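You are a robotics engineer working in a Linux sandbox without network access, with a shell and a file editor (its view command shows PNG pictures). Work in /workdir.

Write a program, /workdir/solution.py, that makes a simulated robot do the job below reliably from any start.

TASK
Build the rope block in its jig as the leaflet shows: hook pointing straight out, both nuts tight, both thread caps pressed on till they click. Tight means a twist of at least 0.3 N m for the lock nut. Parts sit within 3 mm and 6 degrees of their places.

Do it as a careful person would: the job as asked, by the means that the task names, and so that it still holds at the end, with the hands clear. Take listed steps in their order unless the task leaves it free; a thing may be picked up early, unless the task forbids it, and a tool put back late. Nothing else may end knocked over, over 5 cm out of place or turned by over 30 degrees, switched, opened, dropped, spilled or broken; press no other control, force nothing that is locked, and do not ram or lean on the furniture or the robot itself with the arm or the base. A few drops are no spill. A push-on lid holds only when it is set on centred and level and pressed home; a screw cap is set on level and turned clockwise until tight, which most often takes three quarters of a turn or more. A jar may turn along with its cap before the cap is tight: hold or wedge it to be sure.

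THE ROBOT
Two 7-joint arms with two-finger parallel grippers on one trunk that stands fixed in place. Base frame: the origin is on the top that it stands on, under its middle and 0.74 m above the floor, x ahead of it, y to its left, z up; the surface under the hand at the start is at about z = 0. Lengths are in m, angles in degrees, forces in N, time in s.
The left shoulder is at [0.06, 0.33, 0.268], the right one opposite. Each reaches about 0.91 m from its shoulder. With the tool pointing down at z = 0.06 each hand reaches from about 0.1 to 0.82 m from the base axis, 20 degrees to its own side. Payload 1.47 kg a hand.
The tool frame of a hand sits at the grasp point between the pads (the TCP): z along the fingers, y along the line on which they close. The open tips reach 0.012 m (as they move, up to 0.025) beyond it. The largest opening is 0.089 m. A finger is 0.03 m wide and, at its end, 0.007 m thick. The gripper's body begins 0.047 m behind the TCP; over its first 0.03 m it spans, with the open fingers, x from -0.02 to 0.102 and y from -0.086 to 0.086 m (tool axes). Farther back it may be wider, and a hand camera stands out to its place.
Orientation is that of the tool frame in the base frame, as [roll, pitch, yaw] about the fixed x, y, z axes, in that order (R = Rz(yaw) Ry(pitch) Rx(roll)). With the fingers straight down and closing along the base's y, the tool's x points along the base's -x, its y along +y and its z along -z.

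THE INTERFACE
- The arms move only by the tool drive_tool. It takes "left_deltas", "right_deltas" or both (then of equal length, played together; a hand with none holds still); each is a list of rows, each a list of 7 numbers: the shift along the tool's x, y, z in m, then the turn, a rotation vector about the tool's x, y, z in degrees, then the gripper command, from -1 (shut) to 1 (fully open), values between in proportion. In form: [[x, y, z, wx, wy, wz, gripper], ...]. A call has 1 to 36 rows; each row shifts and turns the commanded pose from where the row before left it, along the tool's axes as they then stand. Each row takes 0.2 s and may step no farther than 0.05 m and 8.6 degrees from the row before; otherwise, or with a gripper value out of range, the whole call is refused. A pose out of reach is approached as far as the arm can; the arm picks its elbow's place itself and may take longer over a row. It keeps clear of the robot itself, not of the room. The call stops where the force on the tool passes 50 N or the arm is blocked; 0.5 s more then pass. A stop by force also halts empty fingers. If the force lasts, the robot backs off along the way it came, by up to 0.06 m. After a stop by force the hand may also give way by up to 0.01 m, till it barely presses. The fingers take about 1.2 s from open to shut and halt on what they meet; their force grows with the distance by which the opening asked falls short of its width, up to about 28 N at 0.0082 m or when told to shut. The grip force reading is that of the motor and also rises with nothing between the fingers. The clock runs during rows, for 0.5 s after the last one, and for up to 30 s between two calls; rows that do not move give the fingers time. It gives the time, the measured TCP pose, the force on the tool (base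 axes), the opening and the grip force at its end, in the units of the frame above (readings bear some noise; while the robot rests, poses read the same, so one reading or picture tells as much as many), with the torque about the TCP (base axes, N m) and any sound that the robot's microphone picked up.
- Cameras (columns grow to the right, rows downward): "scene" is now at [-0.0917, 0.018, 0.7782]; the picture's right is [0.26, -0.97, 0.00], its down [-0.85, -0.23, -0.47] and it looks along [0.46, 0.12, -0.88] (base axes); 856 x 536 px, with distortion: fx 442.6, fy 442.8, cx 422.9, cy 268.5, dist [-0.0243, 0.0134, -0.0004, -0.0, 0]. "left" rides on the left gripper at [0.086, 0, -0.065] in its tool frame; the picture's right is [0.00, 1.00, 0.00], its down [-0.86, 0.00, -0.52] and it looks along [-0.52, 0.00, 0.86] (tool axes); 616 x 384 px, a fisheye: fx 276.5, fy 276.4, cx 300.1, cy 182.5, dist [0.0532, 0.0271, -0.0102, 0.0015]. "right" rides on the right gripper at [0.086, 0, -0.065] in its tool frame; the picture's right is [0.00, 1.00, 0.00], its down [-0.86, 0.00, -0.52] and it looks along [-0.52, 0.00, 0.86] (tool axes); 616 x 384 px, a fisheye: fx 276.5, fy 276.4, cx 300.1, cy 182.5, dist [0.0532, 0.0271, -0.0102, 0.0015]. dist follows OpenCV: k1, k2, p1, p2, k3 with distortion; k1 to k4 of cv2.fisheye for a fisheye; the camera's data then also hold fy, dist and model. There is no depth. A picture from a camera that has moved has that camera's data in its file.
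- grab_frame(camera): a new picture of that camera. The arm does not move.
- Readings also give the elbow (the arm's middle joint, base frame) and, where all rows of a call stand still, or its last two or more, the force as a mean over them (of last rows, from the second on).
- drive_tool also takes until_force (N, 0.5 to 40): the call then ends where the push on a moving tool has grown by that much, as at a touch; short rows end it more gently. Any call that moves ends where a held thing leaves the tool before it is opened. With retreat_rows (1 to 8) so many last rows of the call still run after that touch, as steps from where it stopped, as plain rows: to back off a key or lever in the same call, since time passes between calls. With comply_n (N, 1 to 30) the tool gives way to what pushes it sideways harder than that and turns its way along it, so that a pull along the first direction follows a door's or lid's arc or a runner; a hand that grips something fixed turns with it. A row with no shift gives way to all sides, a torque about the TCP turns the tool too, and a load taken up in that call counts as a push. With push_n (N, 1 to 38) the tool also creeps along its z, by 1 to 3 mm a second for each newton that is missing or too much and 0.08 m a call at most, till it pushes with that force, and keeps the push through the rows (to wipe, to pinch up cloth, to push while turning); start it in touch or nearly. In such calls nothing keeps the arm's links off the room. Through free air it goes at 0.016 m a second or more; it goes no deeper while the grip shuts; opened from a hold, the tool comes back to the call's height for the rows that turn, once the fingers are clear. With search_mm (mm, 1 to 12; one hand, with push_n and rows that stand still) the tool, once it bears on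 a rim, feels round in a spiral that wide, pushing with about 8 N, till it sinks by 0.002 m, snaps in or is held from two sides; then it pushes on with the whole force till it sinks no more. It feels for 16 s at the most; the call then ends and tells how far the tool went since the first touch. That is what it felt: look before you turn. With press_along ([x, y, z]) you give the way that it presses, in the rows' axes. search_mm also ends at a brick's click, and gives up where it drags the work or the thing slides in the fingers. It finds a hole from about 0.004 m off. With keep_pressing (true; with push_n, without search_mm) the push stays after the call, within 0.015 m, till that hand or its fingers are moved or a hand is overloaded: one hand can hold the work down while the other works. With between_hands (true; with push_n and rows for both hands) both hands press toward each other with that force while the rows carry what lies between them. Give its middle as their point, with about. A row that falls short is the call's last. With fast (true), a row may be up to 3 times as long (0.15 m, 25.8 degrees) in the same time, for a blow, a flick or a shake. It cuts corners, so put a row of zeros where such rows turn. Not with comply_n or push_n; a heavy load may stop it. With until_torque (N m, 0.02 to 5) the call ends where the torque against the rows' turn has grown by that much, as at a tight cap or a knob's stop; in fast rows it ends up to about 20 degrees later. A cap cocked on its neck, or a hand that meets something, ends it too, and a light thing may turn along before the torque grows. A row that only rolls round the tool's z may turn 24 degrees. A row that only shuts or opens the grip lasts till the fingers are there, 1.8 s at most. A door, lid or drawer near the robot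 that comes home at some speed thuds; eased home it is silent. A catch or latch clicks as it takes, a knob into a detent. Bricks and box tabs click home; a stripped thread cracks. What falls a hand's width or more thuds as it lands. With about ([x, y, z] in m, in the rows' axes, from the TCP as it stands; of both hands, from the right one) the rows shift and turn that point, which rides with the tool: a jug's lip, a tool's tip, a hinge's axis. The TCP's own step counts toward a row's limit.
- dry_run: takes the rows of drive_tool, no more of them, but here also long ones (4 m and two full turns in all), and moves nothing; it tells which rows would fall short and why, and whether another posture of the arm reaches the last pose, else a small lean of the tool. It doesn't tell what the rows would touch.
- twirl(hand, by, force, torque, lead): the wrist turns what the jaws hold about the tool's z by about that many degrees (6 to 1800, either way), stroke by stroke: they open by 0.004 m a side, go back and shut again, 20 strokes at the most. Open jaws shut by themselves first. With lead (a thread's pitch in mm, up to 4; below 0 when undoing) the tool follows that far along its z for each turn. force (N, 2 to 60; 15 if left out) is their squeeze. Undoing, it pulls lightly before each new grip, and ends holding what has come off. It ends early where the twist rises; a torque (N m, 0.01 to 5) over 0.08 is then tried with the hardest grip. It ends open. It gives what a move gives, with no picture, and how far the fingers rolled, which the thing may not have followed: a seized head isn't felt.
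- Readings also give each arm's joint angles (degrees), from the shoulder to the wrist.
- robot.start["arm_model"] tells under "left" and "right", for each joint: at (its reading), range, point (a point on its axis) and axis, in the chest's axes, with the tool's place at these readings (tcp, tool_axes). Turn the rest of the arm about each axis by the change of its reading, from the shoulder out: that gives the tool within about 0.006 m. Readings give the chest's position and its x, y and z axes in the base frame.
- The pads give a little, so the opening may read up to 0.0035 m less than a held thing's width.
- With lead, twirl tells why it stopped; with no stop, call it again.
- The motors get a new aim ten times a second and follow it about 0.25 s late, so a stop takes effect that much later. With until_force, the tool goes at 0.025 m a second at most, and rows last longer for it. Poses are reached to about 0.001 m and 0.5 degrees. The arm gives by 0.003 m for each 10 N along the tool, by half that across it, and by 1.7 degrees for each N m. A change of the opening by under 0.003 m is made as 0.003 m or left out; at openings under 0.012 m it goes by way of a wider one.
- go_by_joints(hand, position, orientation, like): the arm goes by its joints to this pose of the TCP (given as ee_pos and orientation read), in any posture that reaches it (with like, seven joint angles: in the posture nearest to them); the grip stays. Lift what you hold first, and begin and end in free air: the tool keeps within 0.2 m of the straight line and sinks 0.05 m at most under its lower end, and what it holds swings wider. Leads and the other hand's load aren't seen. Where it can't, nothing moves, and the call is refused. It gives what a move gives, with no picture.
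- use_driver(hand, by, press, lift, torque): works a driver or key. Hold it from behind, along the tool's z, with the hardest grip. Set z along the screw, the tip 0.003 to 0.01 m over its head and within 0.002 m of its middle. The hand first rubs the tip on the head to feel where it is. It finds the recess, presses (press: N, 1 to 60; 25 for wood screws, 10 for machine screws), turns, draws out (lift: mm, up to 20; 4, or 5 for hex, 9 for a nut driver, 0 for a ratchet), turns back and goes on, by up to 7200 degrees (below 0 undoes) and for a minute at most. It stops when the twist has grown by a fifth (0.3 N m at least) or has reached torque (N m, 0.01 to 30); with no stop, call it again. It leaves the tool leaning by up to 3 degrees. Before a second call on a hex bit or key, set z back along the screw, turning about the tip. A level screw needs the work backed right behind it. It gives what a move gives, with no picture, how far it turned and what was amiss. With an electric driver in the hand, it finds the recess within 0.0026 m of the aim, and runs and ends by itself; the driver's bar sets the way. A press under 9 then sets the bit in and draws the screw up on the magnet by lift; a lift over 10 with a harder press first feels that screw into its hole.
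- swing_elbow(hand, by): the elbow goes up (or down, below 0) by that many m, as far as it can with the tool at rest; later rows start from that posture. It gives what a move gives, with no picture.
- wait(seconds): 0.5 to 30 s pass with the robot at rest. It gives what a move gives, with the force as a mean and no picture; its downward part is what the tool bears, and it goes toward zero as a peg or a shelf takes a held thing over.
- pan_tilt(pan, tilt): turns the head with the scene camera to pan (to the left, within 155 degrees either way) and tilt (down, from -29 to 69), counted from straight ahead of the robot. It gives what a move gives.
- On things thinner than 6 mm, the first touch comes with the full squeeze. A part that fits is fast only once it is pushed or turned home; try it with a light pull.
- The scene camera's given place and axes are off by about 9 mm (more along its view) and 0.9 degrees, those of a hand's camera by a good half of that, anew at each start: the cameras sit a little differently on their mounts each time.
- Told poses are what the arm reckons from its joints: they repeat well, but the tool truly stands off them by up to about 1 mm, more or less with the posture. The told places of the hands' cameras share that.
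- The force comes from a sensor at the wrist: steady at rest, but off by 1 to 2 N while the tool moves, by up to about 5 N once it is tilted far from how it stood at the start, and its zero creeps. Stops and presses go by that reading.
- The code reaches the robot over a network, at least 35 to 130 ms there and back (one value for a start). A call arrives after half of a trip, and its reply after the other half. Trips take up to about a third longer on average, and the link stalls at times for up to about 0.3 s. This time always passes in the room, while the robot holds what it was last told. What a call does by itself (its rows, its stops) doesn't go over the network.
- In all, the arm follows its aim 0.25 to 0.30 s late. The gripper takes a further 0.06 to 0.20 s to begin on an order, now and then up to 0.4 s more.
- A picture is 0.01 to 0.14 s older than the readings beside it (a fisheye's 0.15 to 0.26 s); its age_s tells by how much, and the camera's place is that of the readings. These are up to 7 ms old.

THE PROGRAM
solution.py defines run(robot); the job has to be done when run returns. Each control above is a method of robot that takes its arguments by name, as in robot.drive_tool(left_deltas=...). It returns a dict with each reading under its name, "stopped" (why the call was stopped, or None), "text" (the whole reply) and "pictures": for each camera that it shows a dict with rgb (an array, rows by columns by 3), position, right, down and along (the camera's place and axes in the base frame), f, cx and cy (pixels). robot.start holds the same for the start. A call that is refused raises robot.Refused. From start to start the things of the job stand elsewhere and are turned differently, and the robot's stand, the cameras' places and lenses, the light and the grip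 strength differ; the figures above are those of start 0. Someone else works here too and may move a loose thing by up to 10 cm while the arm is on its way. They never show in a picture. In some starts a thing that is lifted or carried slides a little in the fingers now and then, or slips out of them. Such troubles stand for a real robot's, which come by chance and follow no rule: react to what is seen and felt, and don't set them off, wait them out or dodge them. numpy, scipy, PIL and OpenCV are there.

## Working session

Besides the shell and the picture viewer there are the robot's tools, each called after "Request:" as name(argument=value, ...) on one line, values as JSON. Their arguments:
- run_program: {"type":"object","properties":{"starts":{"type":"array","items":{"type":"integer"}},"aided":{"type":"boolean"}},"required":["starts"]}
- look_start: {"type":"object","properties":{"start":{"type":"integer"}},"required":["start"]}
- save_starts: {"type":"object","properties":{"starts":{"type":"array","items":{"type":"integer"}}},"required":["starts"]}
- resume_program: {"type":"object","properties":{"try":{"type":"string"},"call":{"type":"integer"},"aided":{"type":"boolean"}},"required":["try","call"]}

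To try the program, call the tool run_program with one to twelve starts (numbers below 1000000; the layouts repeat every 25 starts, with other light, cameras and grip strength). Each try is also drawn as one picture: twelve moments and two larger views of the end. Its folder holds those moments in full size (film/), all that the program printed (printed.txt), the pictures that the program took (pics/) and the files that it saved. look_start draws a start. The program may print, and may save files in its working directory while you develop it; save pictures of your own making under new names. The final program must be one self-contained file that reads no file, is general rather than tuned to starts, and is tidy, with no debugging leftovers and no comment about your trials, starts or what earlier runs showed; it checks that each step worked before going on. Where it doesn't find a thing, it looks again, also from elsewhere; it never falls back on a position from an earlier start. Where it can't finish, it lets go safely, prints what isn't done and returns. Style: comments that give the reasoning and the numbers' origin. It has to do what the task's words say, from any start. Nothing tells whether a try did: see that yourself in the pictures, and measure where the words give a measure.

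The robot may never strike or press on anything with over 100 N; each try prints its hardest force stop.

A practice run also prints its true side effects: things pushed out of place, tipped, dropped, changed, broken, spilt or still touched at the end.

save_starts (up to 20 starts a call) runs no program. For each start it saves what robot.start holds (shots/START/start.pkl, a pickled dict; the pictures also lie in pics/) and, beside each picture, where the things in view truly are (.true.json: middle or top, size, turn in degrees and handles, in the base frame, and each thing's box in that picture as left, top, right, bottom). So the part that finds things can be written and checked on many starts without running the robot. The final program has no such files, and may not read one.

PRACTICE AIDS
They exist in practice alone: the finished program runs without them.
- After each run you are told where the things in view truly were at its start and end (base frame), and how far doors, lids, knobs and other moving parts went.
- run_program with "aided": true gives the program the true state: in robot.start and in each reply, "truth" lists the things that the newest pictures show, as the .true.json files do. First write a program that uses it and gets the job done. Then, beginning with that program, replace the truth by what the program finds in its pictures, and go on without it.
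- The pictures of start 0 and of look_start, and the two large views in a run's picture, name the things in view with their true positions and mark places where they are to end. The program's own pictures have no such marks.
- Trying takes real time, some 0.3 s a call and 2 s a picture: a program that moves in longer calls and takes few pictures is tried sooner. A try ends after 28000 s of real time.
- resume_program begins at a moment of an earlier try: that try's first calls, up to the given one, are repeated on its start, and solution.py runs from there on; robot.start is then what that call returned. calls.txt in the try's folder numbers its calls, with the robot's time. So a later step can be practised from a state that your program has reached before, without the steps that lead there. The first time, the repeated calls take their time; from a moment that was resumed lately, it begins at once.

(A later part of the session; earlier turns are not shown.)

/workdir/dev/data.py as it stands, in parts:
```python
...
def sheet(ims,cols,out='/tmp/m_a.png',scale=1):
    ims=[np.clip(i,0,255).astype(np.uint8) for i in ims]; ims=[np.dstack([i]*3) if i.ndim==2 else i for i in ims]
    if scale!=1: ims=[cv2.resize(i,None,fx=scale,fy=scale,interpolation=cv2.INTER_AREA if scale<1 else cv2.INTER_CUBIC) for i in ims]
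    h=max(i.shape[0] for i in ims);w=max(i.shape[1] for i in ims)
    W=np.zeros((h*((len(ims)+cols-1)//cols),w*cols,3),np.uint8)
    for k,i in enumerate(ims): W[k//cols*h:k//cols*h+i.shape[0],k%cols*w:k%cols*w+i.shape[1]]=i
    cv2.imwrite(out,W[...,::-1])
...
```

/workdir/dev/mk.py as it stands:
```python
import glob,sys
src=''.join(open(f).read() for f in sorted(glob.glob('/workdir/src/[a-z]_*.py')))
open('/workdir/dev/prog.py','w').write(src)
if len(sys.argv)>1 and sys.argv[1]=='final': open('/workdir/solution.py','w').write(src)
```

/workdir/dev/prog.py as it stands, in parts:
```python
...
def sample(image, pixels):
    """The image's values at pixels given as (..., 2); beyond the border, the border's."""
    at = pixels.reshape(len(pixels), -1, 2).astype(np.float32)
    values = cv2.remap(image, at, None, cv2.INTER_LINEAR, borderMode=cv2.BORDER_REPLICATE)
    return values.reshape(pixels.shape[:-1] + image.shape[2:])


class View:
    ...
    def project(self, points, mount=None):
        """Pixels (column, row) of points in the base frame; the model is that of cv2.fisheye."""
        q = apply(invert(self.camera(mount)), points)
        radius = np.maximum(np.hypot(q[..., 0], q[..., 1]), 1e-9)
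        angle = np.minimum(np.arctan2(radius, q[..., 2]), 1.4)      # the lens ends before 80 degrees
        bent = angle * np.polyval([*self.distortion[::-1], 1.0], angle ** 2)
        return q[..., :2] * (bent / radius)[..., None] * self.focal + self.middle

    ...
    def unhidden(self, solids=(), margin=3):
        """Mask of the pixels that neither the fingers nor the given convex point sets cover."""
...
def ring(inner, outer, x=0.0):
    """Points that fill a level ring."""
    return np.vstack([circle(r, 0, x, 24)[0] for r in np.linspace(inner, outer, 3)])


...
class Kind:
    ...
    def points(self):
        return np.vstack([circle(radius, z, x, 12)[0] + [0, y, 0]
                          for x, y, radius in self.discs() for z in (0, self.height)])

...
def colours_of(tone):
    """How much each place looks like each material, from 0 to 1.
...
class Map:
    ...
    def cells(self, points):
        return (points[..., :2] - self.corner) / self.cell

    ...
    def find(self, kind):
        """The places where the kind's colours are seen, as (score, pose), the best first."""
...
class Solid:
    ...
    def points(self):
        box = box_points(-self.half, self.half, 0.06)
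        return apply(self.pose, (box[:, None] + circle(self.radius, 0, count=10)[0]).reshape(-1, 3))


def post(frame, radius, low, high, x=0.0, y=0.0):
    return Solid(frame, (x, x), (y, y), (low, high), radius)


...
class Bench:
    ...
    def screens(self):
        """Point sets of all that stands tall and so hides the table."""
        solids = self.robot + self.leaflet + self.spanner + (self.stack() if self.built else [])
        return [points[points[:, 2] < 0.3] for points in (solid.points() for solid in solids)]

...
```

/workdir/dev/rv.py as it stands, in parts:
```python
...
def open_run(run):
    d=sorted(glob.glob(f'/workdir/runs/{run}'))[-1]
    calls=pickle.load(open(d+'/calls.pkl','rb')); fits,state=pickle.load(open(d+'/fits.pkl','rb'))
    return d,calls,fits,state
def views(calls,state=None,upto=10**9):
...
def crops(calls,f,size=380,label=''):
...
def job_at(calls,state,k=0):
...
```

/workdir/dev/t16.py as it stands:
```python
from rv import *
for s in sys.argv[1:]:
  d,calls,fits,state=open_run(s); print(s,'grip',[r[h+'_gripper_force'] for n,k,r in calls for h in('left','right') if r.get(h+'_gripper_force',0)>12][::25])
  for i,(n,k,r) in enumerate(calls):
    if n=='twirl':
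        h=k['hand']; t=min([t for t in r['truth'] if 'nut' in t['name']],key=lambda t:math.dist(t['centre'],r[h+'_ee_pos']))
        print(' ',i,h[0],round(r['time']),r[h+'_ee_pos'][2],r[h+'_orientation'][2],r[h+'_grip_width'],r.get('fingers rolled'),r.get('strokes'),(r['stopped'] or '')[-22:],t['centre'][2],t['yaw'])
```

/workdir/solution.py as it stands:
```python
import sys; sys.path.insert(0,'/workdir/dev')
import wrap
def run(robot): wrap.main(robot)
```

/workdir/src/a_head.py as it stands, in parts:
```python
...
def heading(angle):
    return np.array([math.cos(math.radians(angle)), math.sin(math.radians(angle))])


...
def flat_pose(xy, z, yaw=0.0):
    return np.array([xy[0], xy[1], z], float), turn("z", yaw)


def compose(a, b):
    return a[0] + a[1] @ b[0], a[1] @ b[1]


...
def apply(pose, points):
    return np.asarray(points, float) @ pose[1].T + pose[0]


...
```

```bash
cd /workdir && ls runs/024_start210; cat runs/024_start210/printed.txt | head -70; python3 dev/t16.py 023_start200 023_start203 023_start213 2>&1 | cut -c1-150
```

```text
calls.txt
film
film.png
log.txt
printed.txt
solution.py
023_start200 grip [28.3, 27.5, 27.7, 27.6, 26.9, 28.1, 27.1]
  526 r 868 0.1082 -89.0 0.0264 720.0 5  0.087 -179.0
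  528 r 920 0.1058 -89.2 0.0264 720.0 5  0.084 -178.0
  530 r 971 0.1034 -88.9 0.0267 720.0 5  0.081 -175.0
  532 r 1028 0.1024 -86.3 0.0273 720.0 5  0.081 -176.0
  534 r 1087 0.101 -85.9 0.0264 720.0 5  0.081 -177.0
  536 r 1154 0.1011 -26.2 0.0264 720.0 6  0.081 -177.0
  538 r 1216 0.1025 -27.4 0.0264 543.0 6  0.081 -177.0
  540 r 1275 0.1016 -26.6 0.0264 720.0 5  0.081 -177.0
023_start203 grip [28.2, 21.8, 27.6, 27.9, 28.2, 27.4, 27.2, 27.8]
  628 l 1013 0.1084 -89.0 0.0264 720.0 6  0.087 -59.0
  630 l 1064 0.1048 -89.0 0.0264 720.0 6  0.084 -59.0
  632 l 1114 0.1011 -88.9 0.0264 720.0 6  0.081 -56.0
  634 l 1161 0.103 -62.9 0.0273 314.0 6 o the torque asked for 0.081 -55.0
  665 r 1250 0.1087 -93.1 0.0264 720.0 5  0.086 -123.0
  667 r 1302 0.106 -93.0 0.0264 720.0 5  0.083 -123.0
  669 r 1352 0.1026 -93.1 0.0264 720.0 5  0.08 -122.0
  671 r 1407 0.1017 50.8 0.0264 206.0 7 o the torque asked for 0.08 -137.0
023_start213 grip [27.7, 23.5, 27.0, 22.4, 27.9, 28.3, 26.8]
  452 l 744 0.1066 -89.9 0.0263 720.0 6  0.087 -119.0
  454 l 795 0.1033 -90.0 0.0263 720.0 6  0.084 -120.0
  456 l 846 0.1011 -89.9 0.0263 720.0 6  0.081 -116.0
  458 l 902 0.104 -90.2 0.0277 720.0 6  0.081 -116.0
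  460 l 957 0.1036 -89.8 0.0277 720.0 6  0.081 -116.0
  462 l 1014 0.1033 -89.8 0.0277 720.0 6  0.081 -117.0
  464 l 1069 0.1029 -89.6 0.0277 720.0 6  0.081 -117.0
  466 l 1124 0.1027 -90.2 0.0263 720.0 6  0.081 -117.0
```

```bash
cd /workdir && cat runs/024_start210/solution.py; cat runs/024_start210/log.txt | cut -c1-200 | head -80; grep -n "twirl" runs/023_start203/calls.txt | head -3; python3 - <<'E'
import sys; sys.path.insert(0,'dev')
from rv import *
for s in ('023_start203','023_start200'):
  d,calls,fits,state=open_run(s)
  for i,(n,k,r) in enumerate(calls):
    if n=='twirl' and i in(634,671,532,538): print(i,r['text'][:900]); print()
E
```

```text
import numpy as np
def run(robot):
    f=open('log.txt','w')
    def show(tag,r):
        t=[t for t in r.get('truth',[]) if 'nut' in t['name'] and t['centre'][2]>.05]
        print(tag,r['right_orientation'][2],r['right_ee_pos'],'w',r['right_grip_width'],'gf',r['right_gripper_force'],'Mz',r['right_moment'][2],'F',r['right_ft_force'],[x['yaw'] for x in t],r['stopped'] or '',file=f)
    def d(rows,**k): return robot.drive_tool(right_deltas=rows,**k)
    show('start',robot.start)
    op=2*.028/.089-1
    for rep in range(2):
        show('shut',d([[0,0,0,0,0,0,-1]]*2))
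        for i in range(22): show(i,d([[0,0,0,0,0,3,-1]]))
        show('open',d([[0,0,0,0,0,0,op]]*2))
        show('back',d([[0,0,0,0,0,-6,op]]*11))
    show('shut',d([[0,0,0,0,0,0,-1]]*2))
    show('ut',d([[0,0,0,0,0,2,-1]]*30,until_torque=.35))
    show('wait',robot.wait(seconds=.5))
    f.close()
start -89.3 [0.249, 0.0206, 0.1038] w 0.0267 gf 0.1 Mz 0.01 F [-0.3, 0.0, 0.7] [-114.0] 
shut -89.2 [0.2509, 0.0204, 0.1038] w 0.0176 gf 28.0 Mz 0.14 F [3.7, 0.1, 0.8] [-114.0] 
0 -91.8 [0.2508, 0.0206, 0.1039] w 0.0181 gf 28.1 Mz 0.36 F [4.7, 1.1, 0.5] [-114.0] 
1 -94.7 [0.2509, 0.0209, 0.1039] w 0.0183 gf 28.5 Mz 0.36 F [4.4, 1.4, 0.4] [-114.0] 
2 -97.6 [0.2506, 0.0213, 0.1039] w 0.0188 gf 27.4 Mz 0.28 F [4.3, 1.3, 0.7] [-114.0] 
3 -100.9 [0.2507, 0.0209, 0.1039] w 0.0192 gf 28.0 Mz 0.28 F [4.5, 2.3, 0.7] [-114.0] 
4 -103.9 [0.2507, 0.0208, 0.104] w 0.0192 gf 27.3 Mz 0.29 F [4.6, 0.8, 0.3] [-114.0] 
5 -106.6 [0.2506, 0.0208, 0.104] w 0.0192 gf 28.0 Mz 0.24 F [4.2, 0.3, 0.8] [-114.0] 
6 -109.8 [0.2508, 0.0204, 0.1042] w 0.0196 gf 28.4 Mz 0.22 F [4.6, 0.4, 0.6] [-114.0] 
7 -113.1 [0.2508, 0.0202, 0.1042] w 0.0196 gf 28.0 Mz 0.17 F [4.4, 0.6, 0.5] [-114.0] 
8 -116.1 [0.2508, 0.0198, 0.104] w 0.0196 gf 28.0 Mz 0.15 F [4.0, 0.1, 0.6] [-114.0] 
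9 -119.1 [0.2502, 0.0199, 0.1044] w 0.0196 gf 27.9 Mz 0.11 F [4.3, -0.9, 0.7] [-114.0] 
10 -122.2 [0.25, 0.0197, 0.1044] w 0.0192 gf 27.7 Mz 0.08 F [3.7, 1.1, 0.6] [-114.0] 
11 -125.2 [0.2505, 0.0198, 0.1043] w 0.0192 gf 27.9 Mz 0.06 F [4.2, -0.9, 0.2] [-114.0] 
12 -128.2 [0.25, 0.0197, 0.1043] w 0.0188 gf 28.1 Mz 0.05 F [3.8, -0.8, 0.7] [-114.0] 
13 -131.3 [0.2501, 0.02, 0.1043] w 0.0188 gf 28.1 Mz 0.01 F [4.0, -1.2, 0.5] [-114.0] 
14 -134.6 [0.2497, 0.0198, 0.1042] w 0.0183 gf 27.7 Mz -0.05 F [2.3, -2.6, 1.5] [-114.0] 
15 -137.3 [0.2497, 0.02, 0.1042] w 0.0181 gf 27.7 Mz -0.06 F [2.5, -1.5, 0.5] [-114.0] 
16 -140.5 [0.2489, 0.0199, 0.1041] w 0.0176 gf 27.9 Mz -0.11 F [2.8, 0.3, 0.7] [-113.0] 
17 -143.0 [0.2487, 0.02, 0.1041] w 0.0168 gf 27.6 Mz 0.1 F [0.0, -0.1, 0.8] [-113.0] 
18 -145.5 [0.2492, 0.0199, 0.1041] w 0.0172 gf 27.4 Mz 0.36 F [2.1, -1.3, 0.7] [-114.0] 
19 -148.5 [0.2489, 0.0198, 0.1041] w 0.0176 gf 28.2 Mz 0.38 F [2.9, -2.6, 0.9] [-114.0] 
20 -151.9 [0.2489, 0.0199, 0.104] w 0.0181 gf 27.4 Mz 0.33 F [0.3, -2.6, 1.5] [-114.0] 
21 -154.5 [0.2487, 0.0199, 0.104] w 0.0183 gf 28.4 Mz 0.28 F [-0.5, -1.1, 0.9] [-114.0] 
open -155.1 [0.2487, 0.0202, 0.1041] w 0.0284 gf 0.2 Mz 0.01 F [-0.3, 0.5, 0.6] [-114.0] 
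back -89.2 [0.2486, 0.0206, 0.1044] w 0.0284 gf 0.1 Mz 0.0 F [-0.3, 0.0, 0.7] [-114.0] 
shut -89.1 [0.2504, 0.0205, 0.1048] w 0.0176 gf 27.9 Mz 0.15 F [3.7, 0.4, 0.4] [-114.0] 
0 -91.6 [0.2505, 0.0208, 0.1046] w 0.0181 gf 27.6 Mz 0.35 F [4.5, 1.0, 0.2] [-114.0] 
1 -94.7 [0.2502, 0.0213, 0.1049] w 0.0183 gf 27.9 Mz 0.34 F [4.5, 1.4, 0.6] [-114.0] 
2 -97.7 [0.2503, 0.021, 0.1048] w 0.0188 gf 28.4 Mz 0.32 F [4.4, 1.8, 0.6] [-114.0] 
3 -100.8 [0.2505, 0.0211, 0.1047] w 0.0192 gf 27.8 Mz 0.27 F [3.7, 0.5, 1.2] [-114.0] 
4 -103.8 [0.2506, 0.0207, 0.1045] w 0.0192 gf 28.0 Mz 0.26 F [5.1, 1.1, 0.3] [-114.0] 
5 -106.9 [0.2508, 0.0205, 0.1044] w 0.0192 gf 27.7 Mz 0.24 F [4.3, 1.0, 0.8] [-114.0] 
6 -109.9 [0.2505, 0.0198, 0.1046] w 0.0196 gf 27.6 Mz 0.21 F [4.0, 0.9, 0.6] [-114.0] 
7 -113.0 [0.2502, 0.0198, 0.1046] w 0.0196 gf 27.7 Mz 0.19 F [4.3, 1.2, 0.6] [-114.0] 
8 -115.9 [0.2503, 0.0198, 0.1046] w 0.0196 gf 27.5 Mz 0.16 F [4.1, -0.3, 0.8] [-114.0] 
9 -119.2 [0.2501, 0.0195, 0.1045] w 0.0196 gf 28.2 Mz 0.11 F [2.4, -0.8, 0.7] [-114.0] 
10 -122.3 [0.2501, 0.0197, 0.1046] w 0.0192 gf 28.3 Mz 0.08 F [2.3, -0.6, 0.7] [-114.0] 
11 -124.9 [0.2501, 0.02, 0.1046] w 0.0192 gf 27.9 Mz 0.06 F [2.6, -0.7, 0.5] [-114.0] 
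12 -128.3 [0.2498, 0.0199, 0.1046] w 0.0188 gf 27.8 Mz 0.04 F [2.9, -0.7, 0.5] [-114.0] 
13 -131.3 [0.2496, 0.02, 0.1046] w 0.0188 gf 28.2 Mz 0.01 F [2.2, -0.8, 0.5] [-114.0] 
14 -134.6 [0.2496, 0.0199, 0.1047] w 0.0183 gf 27.9 Mz -0.04 F [2.5, 0.2, 0.1] [-114.0] 
15 -137.5 [0.2493, 0.0199, 0.1047] w 0.0181 gf 27.7 Mz -0.06 F [2.0, -1.2, 0.7] [-114.0] 
16 -140.5 [0.2487, 0.0199, 0.1046] w 0.0176 gf 27.5 Mz -0.11 F [2.1, -1.2, 0.7] [-114.0] 
17 -143.1 [0.2489, 0.0203, 0.1046] w 0.0172 gf 27.4 Mz 0.02 F [1.3, -2.0, 1.2] [-114.0] 
18 -145.4 [0.2489, 0.0204, 0.1046] w 0.0172 gf 27.5 Mz 0.34 F [0.6, -0.8, 0.7] [-114.0] 
19 -148.7 [0.2488, 0.0203, 0.1046] w 0.0176 gf 28.1 Mz 0.35 F [2.0, 0.2, 0.5] [-114.0] 
20 -151.5 [0.2487, 0.0202, 0.1046] w 0.0181 gf 28.2 Mz 0.35 F [0.2, -0.1, 0.7] [-114.0] 
21 -154.6 [0.2486, 0.0203, 0.1046] w 0.0183 gf 27.4 Mz 0.34 F [-0.2, 0.0, 0.4] [-114.0] 
open -155.1 [0.2486, 0.0203, 0.1046] w 0.0284 gf 0.0 Mz 0.01 F [-0.3, 0.5, 0.5] [-114.0] 
back -89.2 [0.2487, 0.0202, 0.1039] w 0.0284 gf 0.1 Mz 0.01 F [-0.4, 0.0, 0.6] [-114.0] 
shut -89.0 [0.2503, 0.0205, 0.1043] w 0.0176 gf 28.2 Mz 0.15 F [3.4, 0.7, 0.2] [-114.0] 
ut -148.6 [0.249, 0.0201, 0.1041] w 0.0176 gf 27.3 Mz 0.38 F [0.4, -0.3, 0.5] [-114.0] 
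wait -148.6 [0.2491, 0.0201, 0.1041] w 0.0176 gf 28.4 Mz 0.37 F [-0.2, -0.1, 0.7] [-114.0] 
628:628 1012.9 s twirl
630:630 1063.6 s twirl
632:632 1114.4 s twirl
634 time: 1161.4
left_ee_pos: [0.3013, 0.0699, 0.103]
left_orientation: [-179.9, 0.3, -62.9]
left_ft_force: [-0.3, -0.9, 0.7]
left_mean force: [-0.25, -0.9, 0.57]
left_moment: [0.16, -0.04, 0.01]
left_grip_width: 0.0273
left_gripper_force: 0.1
left_joint angles: [27.8, -10.2, 19.8, 150.2, 5.1, 39.8, -19.6]
left_elbow: [0.049, 0.316, 0.565]
right_ee_pos: [0.3608, -0.3291, 0.3501]
right_orientation: [180.0, 0.0, 0.1]
right_ft_force: [0.3, -0.4, -0.2]
right_mean force: [0.23, -0.49, -0.2]
right_moment: [0.08, 0.02, 0.03]
right_grip_width: 0.072
right_gripper_force: 0.1
right_joint angles: [0.2, -34.3, 0.0, 127.7, 0.0, 86.6, 0.1]
right_elbow: [-0.062, -0.3302, 0.5399]
chest position: [-0.0001, -0.0, 0.2678]
chest axes: [[1.0, 0.0, 0.0], [0.0, 1.0, 0.0], [0.0, 0.0, 1.0]]
head pan, tilt: [8.1, 60.9]
fingers rolled: 314.0
strokes: 6
stopped: the twist at the wrist rose to the torque asked for

671 time: 1406.6
left_ee_pos: [0.36, 0.3299, 0.35]
left_orientation: [-179.8, -0.1, 0.0]
left_ft_force: [-0.6, -1.1, 0.9]
left_mean force: [-0.51, -1.17, 0.66]
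left_moment: [0.17, -0.05, 0.03]
left_grip_width: 0.0888
left_gripper_force: 0.1
left_joint angles: [1.4, -34.5, -0.8, 127.8, -0.6, 86.6, 0.7]
left_elbow: [-0.0632, 0.3339, 0.5391]
right_ee_pos: [0.298, 0.0237, 0.1017]
right_orientation: [180.0, -0.2, 50.8]
right_ft_force: [0.5, -0.6, -0.4]
right_mean force: [0.45, -0.59, -0.47]
right_moment: [0.1, 0.06, 0.03]
right_grip_width: 0.0264
right_gripper_force: 0.1
right_joint angles: [28.4, 3.4, 27.7, 136.3, -2.4, 40.5, 7.1]
right_elbow: [0.1051, -0.2779, 0.5579]
chest position: [-0.0001, -0.0, 0.2678]
chest axes: [[1.0, 0.0, 0.0], [0.0, 1.0, 0.0], [0.0, 0.0, 1.0]]
head pan, tilt: [8.1, 60.9]
fingers rolled: 206.0
strokes: 7
stopped: the twist at the wrist rose to the torque asked for

532 time: 1028.5
left_ee_pos: [0.36, 0.3302, 0.3498]
left_orientation: [-179.8, 0.0, -0.1]
left_ft_force: [0.0, -0.5, -1.1]
left_mean force: [0.02, -0.42, -1.17]
left_moment: [0.1, -0.01, -0.01]
left_grip_width: 0.0887
left_gripper_force: 0.0
left_joint angles: [0.2, -34.4, 0.0, 127.8, -0.2, 86.7, 0.1]
left_elbow: [-0.062, 0.3301, 0.539]
right_ee_pos: [0.252, 0.1204, 0.1024]
right_orientation: [-179.9, -0.1, -86.3]
right_ft_force: [0.6, 0.1, -0.3]
right_mean force: [0.42, 0.14, -0.26]
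right_moment: [-0.04, 0.08, 0.02]
right_grip_width: 0.0273
right_gripper_force: 0.1
right_joint angles: [56.2, 13.7, 11.2, 122.3, -4.0, 44.4, 156.2]
right_elbow: [0.1181, -0.2249, 0.54]
chest position: [0.0, -0.0001, 0.2679]
chest axes: [[1.0, 0.0, 0.0], [0.0, 1.0, 0.0], [0.0, 0.0, 1.0]]
head pan, tilt: [23.6, 64.1]
fingers rolled: 720.0
strokes: 5

538 time: 1216.2
left_ee_pos: [0.36, 0.3302, 0.3498]
left_orientation: [-179.8, 0.0, -0.1]
left_ft_force: [0.1, -0.1, -1.3]
left_mean force: [0.13, -0.11, -1.2]
left_moment: [0.04, 0.02, -0.02]
left_grip_width: 0.0887
left_gripper_force: 0.0
left_joint angles: [0.2, -34.4, 0.0, 127.8, -0.2, 86.7, 0.1]
left_elbow: [-0.062, 0.3301, 0.539]
right_ee_pos: [0.2519, 0.1202, 0.1025]
right_orientation: [-180.0, -0.1, -27.4]
right_ft_force: [0.3, 0.6, 0.0]
right_mean force: [0.3, 0.43, -0.07]
right_moment: [-0.1, 0.04, 0.01]
right_grip_width: 0.0264
right_gripper_force: 0.1
right_joint angles: [49.7, 14.1, 17.8, 122.3, -6.2, 44.5, 98.8]
right_elbow: [0.125, -0.2282, 0.5399]
chest position: [0.0, -0.0001, 0.2679]
chest axes: [[1.0, 0.0, 0.0], [0.0, 1.0, 0.0], [0.0, 0.0, 1.0]]
head pan, tilt: [23.6, 64.1]
fingers rolled: 543.0
strokes: 6
```

```bash
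cd /workdir && cat > dev/t23.py <<'E'
from rv import *
import collections
rows=collections.defaultdict(list); bad=[]
for d in sorted(glob.glob('/workdir/runs/023_*'))+glob.glob('/workdir/runs/022_start1'):
    try: d,calls,fits,state=open_run(d.split('/')[-1])
    except Exception: continue
    L=open(d+'/log.txt').read().splitlines()
    for f in fits:
        if f['who']=='seated':
            name=[l for l in L[:f['line']] if '=====' in l][-1].split('===== ')[1]
            off=math.dist(f['pose'][0],f['start'][0])*1e3
            rows[name].append(f"{off:.1f}/{f['q']:.2f}"[:].replace('/0.','/'))
            if off>2.5 or f['q']<.5: bad+=crops(calls,f,300,d.split('start')[1]+' ')
for k,v in rows.items(): print(k[:7],k[-5:],*v)
print(len(bad)); sheet(bad[:15],5)
E
cat dev/data.py | head -40; python3 dev/mk.py; cd dev && python3 t23.py
```

```text
import pickle,glob,numpy as np
import prog
from prog import *
class Fake:
    def __init__(s,start): s.start=start
def load(run):
    "hands, [(call number, View)], truth at first sight"
    d=glob.glob(f'/workdir/runs/{run}*')[0] if '/' not in run else run
    calls=pickle.load(open(d+'/calls.pkl','rb')); rb=Fake(calls[0][2])
    H={n:Hand(rb,n) for n in('left','right')}; V=[]; T=[]
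    for i,(n,k,r) in enumerate(calls):
        if 'left_ee_pos' in r:
            for h in H.values(): h.reply=r
        for c,p in r.get('pictures',{}).items():
            if c in H:
                v=View(H[c],p); v.call=i; v.truth=r.get('truth',[]); v.pic=p; V.append(v)
        for t in r.get('truth',[]):
            if not any(o['name']==t['name'] and np.hypot(*np.subtract(o['centre'][:2],t['centre'][:2]))<.012 for o in T): T.append(t)
    return H,V,T
def ortho(v,im,x0,x1,y0,y1,z,res):
    g=np.mgrid[x1:x0:-res,y1:y0:-res]; uv=v.project(np.dstack([g[0],g[1],np.full_like(g[0],z)])).astype(np.float32)
    return cv2.remap(im,uv[...,0],uv[...,1],cv2.INTER_LINEAR)
def sheet(ims,cols,out='/tmp/m_a.png',scale=1):
    ims=[np.clip(i,0,255).astype(np.uint8) for i in ims]; ims=[np.dstack([i]*3) if i.ndim==2 else i for i in ims]
    if scale!=1: ims=[cv2.resize(i,None,fx=scale,fy=scale,interpolation=cv2.INTER_AREA if scale<1 else cv2.INTER_CUBIC) for i in ims]
    h=max(i.shape[0] for i in ims);w=max(i.shape[1] for i in ims)
    W=np.zeros((h*((len(ims)+cols-1)//cols),w*cols,3),np.uint8)
    for k,i in enumerate(ims): W[k//cols*h:k//cols*h+i.shape[0],k%cols*w:k%cols*w+i.shape[1]]=i
    cv2.imwrite(out,W[...,::-1])
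def calibrated(run):
    from t3 import calib
    from t2 import calviews
    H,V,T=load(run)
    for n in H:
        vs,c,yaw=calviews(V,n,T); H[n].told=H[n].mount
        H[n].mount=calib(vs,c,yaw,False)[3][1]
    return H,V,T
spacer  12 mm 1.7/82 1.6/78 2.2/67 2.0/78 1.5/73 2.0/71 1.7/76 1.4/77 0.5/81 1.8/78 0.7/96
sheave  12 mm 0.5/98 0.7/87 0.4/90 0.2/96 0.6/95 0.3/95 0.1/90 0.3/96 0.5/92 0.3/93 0.3/97
divider 28 mm 0.5/1.00 0.8/1.00 0.7/1.00 0.2/1.00 0.6/1.00 0.7/1.00 0.3/1.00 0.6/1.00 0.5/1.00 0.4/1.00 0.6/1.00
brass b 32 mm 0.8/90 2.5/88 0.6/96 3.1/82 2.1/83 2.8/89 2.0/85 2.5/86 2.3/78 2.8/82 2.3/74
sheave  32 mm 0.5/95 0.6/90 0.6/82 0.8/95 0.3/95 0.5/87 0.6/97 0.6/93 0.2/93 1.1/92
hook on 32 mm 1.4/87 1.1/92 0.1/92 0.5/99 0.4/87 0.9/89 0.8/91 1.1/87 1.4/94
divider 48 mm 0.4/97 0.6/96 0.3/99 0.8/99 0.3/97 0.5/99 0.6/97 0.5/96 0.2/97
spacer  52 mm 2.1/61 2.5/55 2.8/56 2.9/52 2.7/61 2.3/53 3.3/56 4.6/61 2.2/52
sheave  52 mm 0.4/90 0.3/86 0.3/90 0.3/87 0.5/91 0.4/79 0.6/95
top pla 68 mm 0.7/94 0.3/1.00 0.4/92 0.4/85 0.4/81 0.5/89 0.3/85
lock nu 75 mm 0.1/1.00 0.0/1.00 0.1/1.00 0.1/1.00
lock nu 75 mm 0.3/1.00 0.6/1.00 0.3/1.00
thread  88 mm 0.2/1.00 1.5/97 2.0/96
9
```

View /tmp/m_a.png

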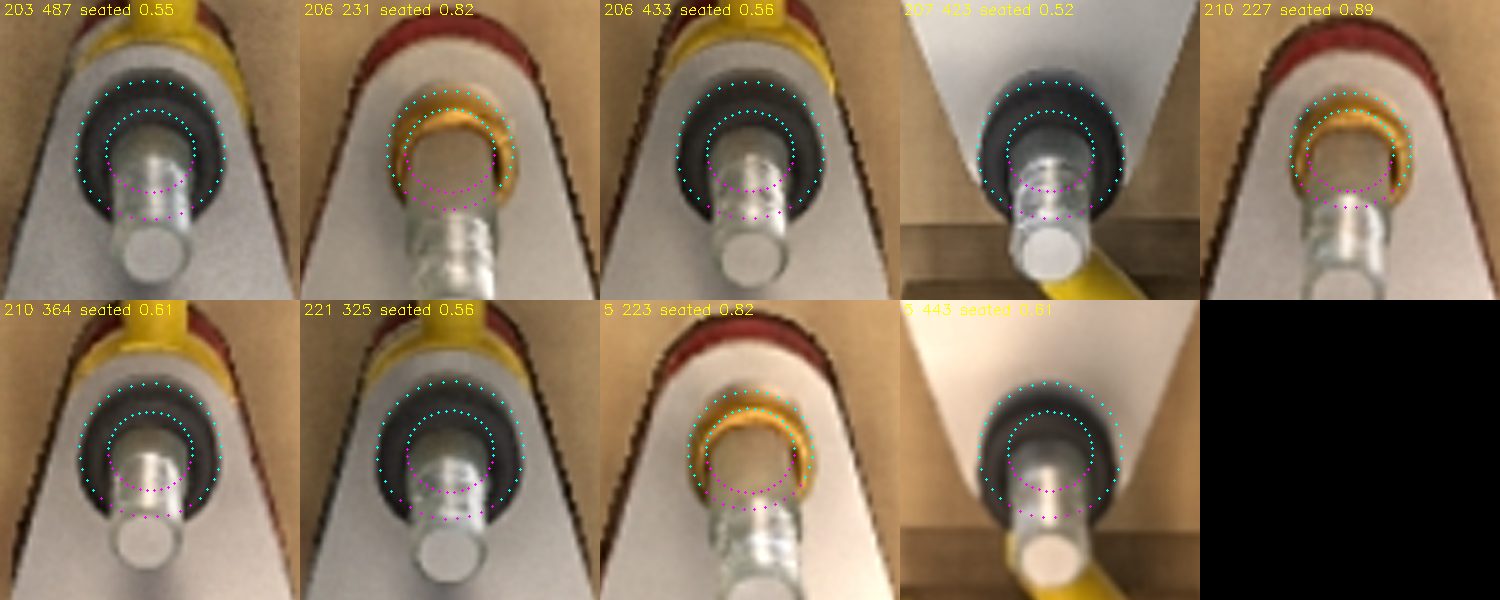

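```bash
cd /workdir/dev && cat > t24.py <<'E'
from rv import *
import collections
rows=collections.defaultdict(lambda:[[],[]])
def check(view,plate,step):
    kind=step.kind
    mask=view.unhidden([post(plate,0.006,step.seat+kind.height,PIN_TOP,x).points() for x in (0,PIN_GAP) if kind is not CAP],margin=1)
    top=compose(plate,flat_pose((step.x,0),step.seat+kind.height))
    col=colours_of(view.tone); out=[]
    for colour,inner,outer in FACE[kind.name]:
        px=view.project(apply(top,ring(inner,outer))); w=sample(mask,px)
        out.append(sample(col[colour],px)@w/max(w.sum(),1))
    return min(out)
FACE={'sheave':[('grey',.015,.026),('brass',.0078,.010)],'spacer':[('black',.0075,.010)],'brass bush':[('brass',.007,.0086)],'hook':[('yellow',.0112,.014)],
 'divider plate':[('grey',.0078,.010)],'top plate':[('red',.01,.027)],'lock nut':[('grey',.006,.008)],'thread cap':[('orange',0,.007)]}
for d in sorted(glob.glob('/workdir/runs/023_*'))+glob.glob('/workdir/runs/022_start1'):
    try: d,calls,fits,state=open_run(d.split('/')[-1])
    except Exception: continue
    L=open(d+'/log.txt').read().splitlines(); H,V=views(calls,state)
    for i,f in enumerate(fits):
        if f['who']=='seated':
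            k=sum('=====' in l for l in L[:f['line']])-1; plate=fits[i-1]['pose']; v=V[f['calls'][0]]
            rows[k][0].append(check(v,plate,STEPS[k]))
            if k<13: rows[k+1][1].append(check(v,plate,STEPS[k+1]))
for k,v in sorted(rows.items()): print(STEPS[k].kind.name[:7],*[f'{x*100:.0f}' for x in v[0]],'|',*[f'{x*100:.0f}' for x in v[1]])
E
python3 t24.py
```

```text
spacer 78 76 81 82 85 80 77 77 82 74 77 |
sheave 88 94 91 88 91 95 94 78 91 93 93 | 0 0 0 0 0 0 0 0 0 0 0
divider 100 100 100 100 100 100 100 100 100 100 100 | 1 0 0 1 0 0 0 0 0 0 0
brass b 83 87 89 82 83 92 93 86 94 85 86 | 0 0 0 0 0 0 0 0 0 0 0
sheave 93 89 79 85 94 97 89 95 94 97 | 0 0 0 0 0 0 0 0 0 0 0
hook 84 73 86 99 91 76 99 80 79 | 0 0 0 0 0 0 0 0 0 0
divider 100 100 100 100 100 100 100 100 100 | 2 2 3 0 1 4 0 1 2
spacer 100 99 100 99 100 99 99 97 97 | 3 2 0 2 1 1 3 3 2
sheave 88 98 95 83 95 92 96 | 0 0 0 0 0 0 0 0 0
top pla 97 95 96 96 96 95 96 | 0 0 0 0 0 0 0
lock nu 74 76 70 71 | 27 32 21 29 32 21 30
lock nu 81 91 79 | 0 33 0 31
thread  100 100 97 | 0 0 0
thread  | 0 0 0
```

```bash
cd /workdir/dev && cat t22.py; cat > t25.py <<'E'
from rv import *
# colours on and round the top plate and the pinned plate in the first chart
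for d in sorted(glob.glob('/workdir/runs/023_*')):
    try: d,calls,fits,state=open_run(d.split('/')[-1])
    except Exception: continue
    if not state: continue
    H,V=views(calls,state,state[0]['call']+1); j=job_at(calls,state); j.bench.built=[]
    T=[t for v in V.values() for t in v.truth if 'top plate' in t['name'] or ('plate' in t['name'] and 'pinned' not in t['name'] and 'divider' not in t['name'])]
    t=T[0]; p=flat_pose(np.array(t['centre'][:2])-.016*heading(t['yaw']),0,t['yaw'])
    m=Map(p[0][:2]-.1,p[0][:2]+.1,.00125)
    for v in list(V.values())[:26]: m.add(v,j.bench.screens())
    tone=(m.total+1e-9)/(m.weight[...,None]+1e-9); o=[]
    for pts in (ring(.01,.026),ring(.032,.036)):
        c=sample(tone,m.cells(apply(p,pts))); l=np.log(c[:,1]); r=np.log(c[:,0])-l
        o.append(np.percentile(r,[5,25,50,75,90]).round(2))
    print(d[-3:],*o,[round(s,2) for s,_ in m.find(TOP_PLATE)],[round(s,2) for s,_ in m.find(DIVIDER)])
E
python3 t25.py
```

```text
from rv import *
d,calls,fits,state=open_run('023_start216'); H,V=views(calls,state,upto=195); j=job_at(calls,state); b=j.bench
ims=[]; c=np.array([.709,.129])
def shares(m,kind,xy):
    return [round(float(sample(m.ring_share(col,i,o),m.cells(np.array([xy])))[0]),2) for col,i,o,l in kind.colours]
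m=Map(c-.15,c+.15,.00125)
for v in V.values():
    if v.call<=104: m.add(v,b.screens())
print('survey',shares(m,TOP_PLATE,c),[(round(s,2),p[0].round(3)) for s,p in m.find(TOP_PLATE)],b.on_open_table(TOP_PLATE,c),b.walls[0].distance(np.array([[*c,0]])))
ims.append(m.total/(m.weight[...,None]+1e-9)*110)
for v in V.values():
    e=v.camera()[0]
    if v.call>104 and math.dist(e[:2],c)<.3:
        m=Map(c-.15,c+.15,.00125).add(v,b.screens(),46); print(v.call,e.round(2),shares(m,TOP_PLATE,c),[(round(s,2),p[0].round(3)) for s,p in m.find(TOP_PLATE)])
        ims.append(m.total/(m.weight[...,None]+1e-9)*110)
sheet(ims,4,scale=1.3)
200 [0.72 1.09 1.13 1.17 1.18] [0.07 0.32 0.42 0.71 1.16] [np.float64(0.83)] []
202 [0.8  0.98 1.11 1.21 1.21] [0.04 0.28 0.42 0.81 1.17] [np.float64(0.75)] []
203 [0.72 1.02 1.07 1.13 1.14] [0.04 0.24 0.37 0.72 1.13] [np.float64(0.86)] []
206 [0.72 1.08 1.12 1.16 1.18] [0.03 0.24 0.37 0.75 1.17] [np.float64(0.86)] []
207 [0.71 1.1  1.14 1.17 1.19] [0.05 0.28 0.41 0.71 1.19] [np.float64(0.85)] []
210 [0.7  1.06 1.08 1.1  1.12] [0.04 0.26 0.36 0.71 1.1 ] [np.float64(0.86)] []
213 [0.66 1.09 1.11 1.14 1.15] [0.02 0.23 0.35 0.69 1.2 ] [np.float64(0.87)] []
216 [0.81 1.05 1.17 1.22 1.3 ] [0.02 0.25 0.45 0.83 1.19] [np.float64(0.75)] []
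221 [0.67 1.07 1.15 1.2  1.21] [0.03 0.29 0.41 0.68 1.21] [np.float64(0.85)] []
rt5 [0.68 1.01 1.08 1.11 1.14] [0.06 0.27 0.39 0.65 1.13] [np.float64(0.85)] []
```

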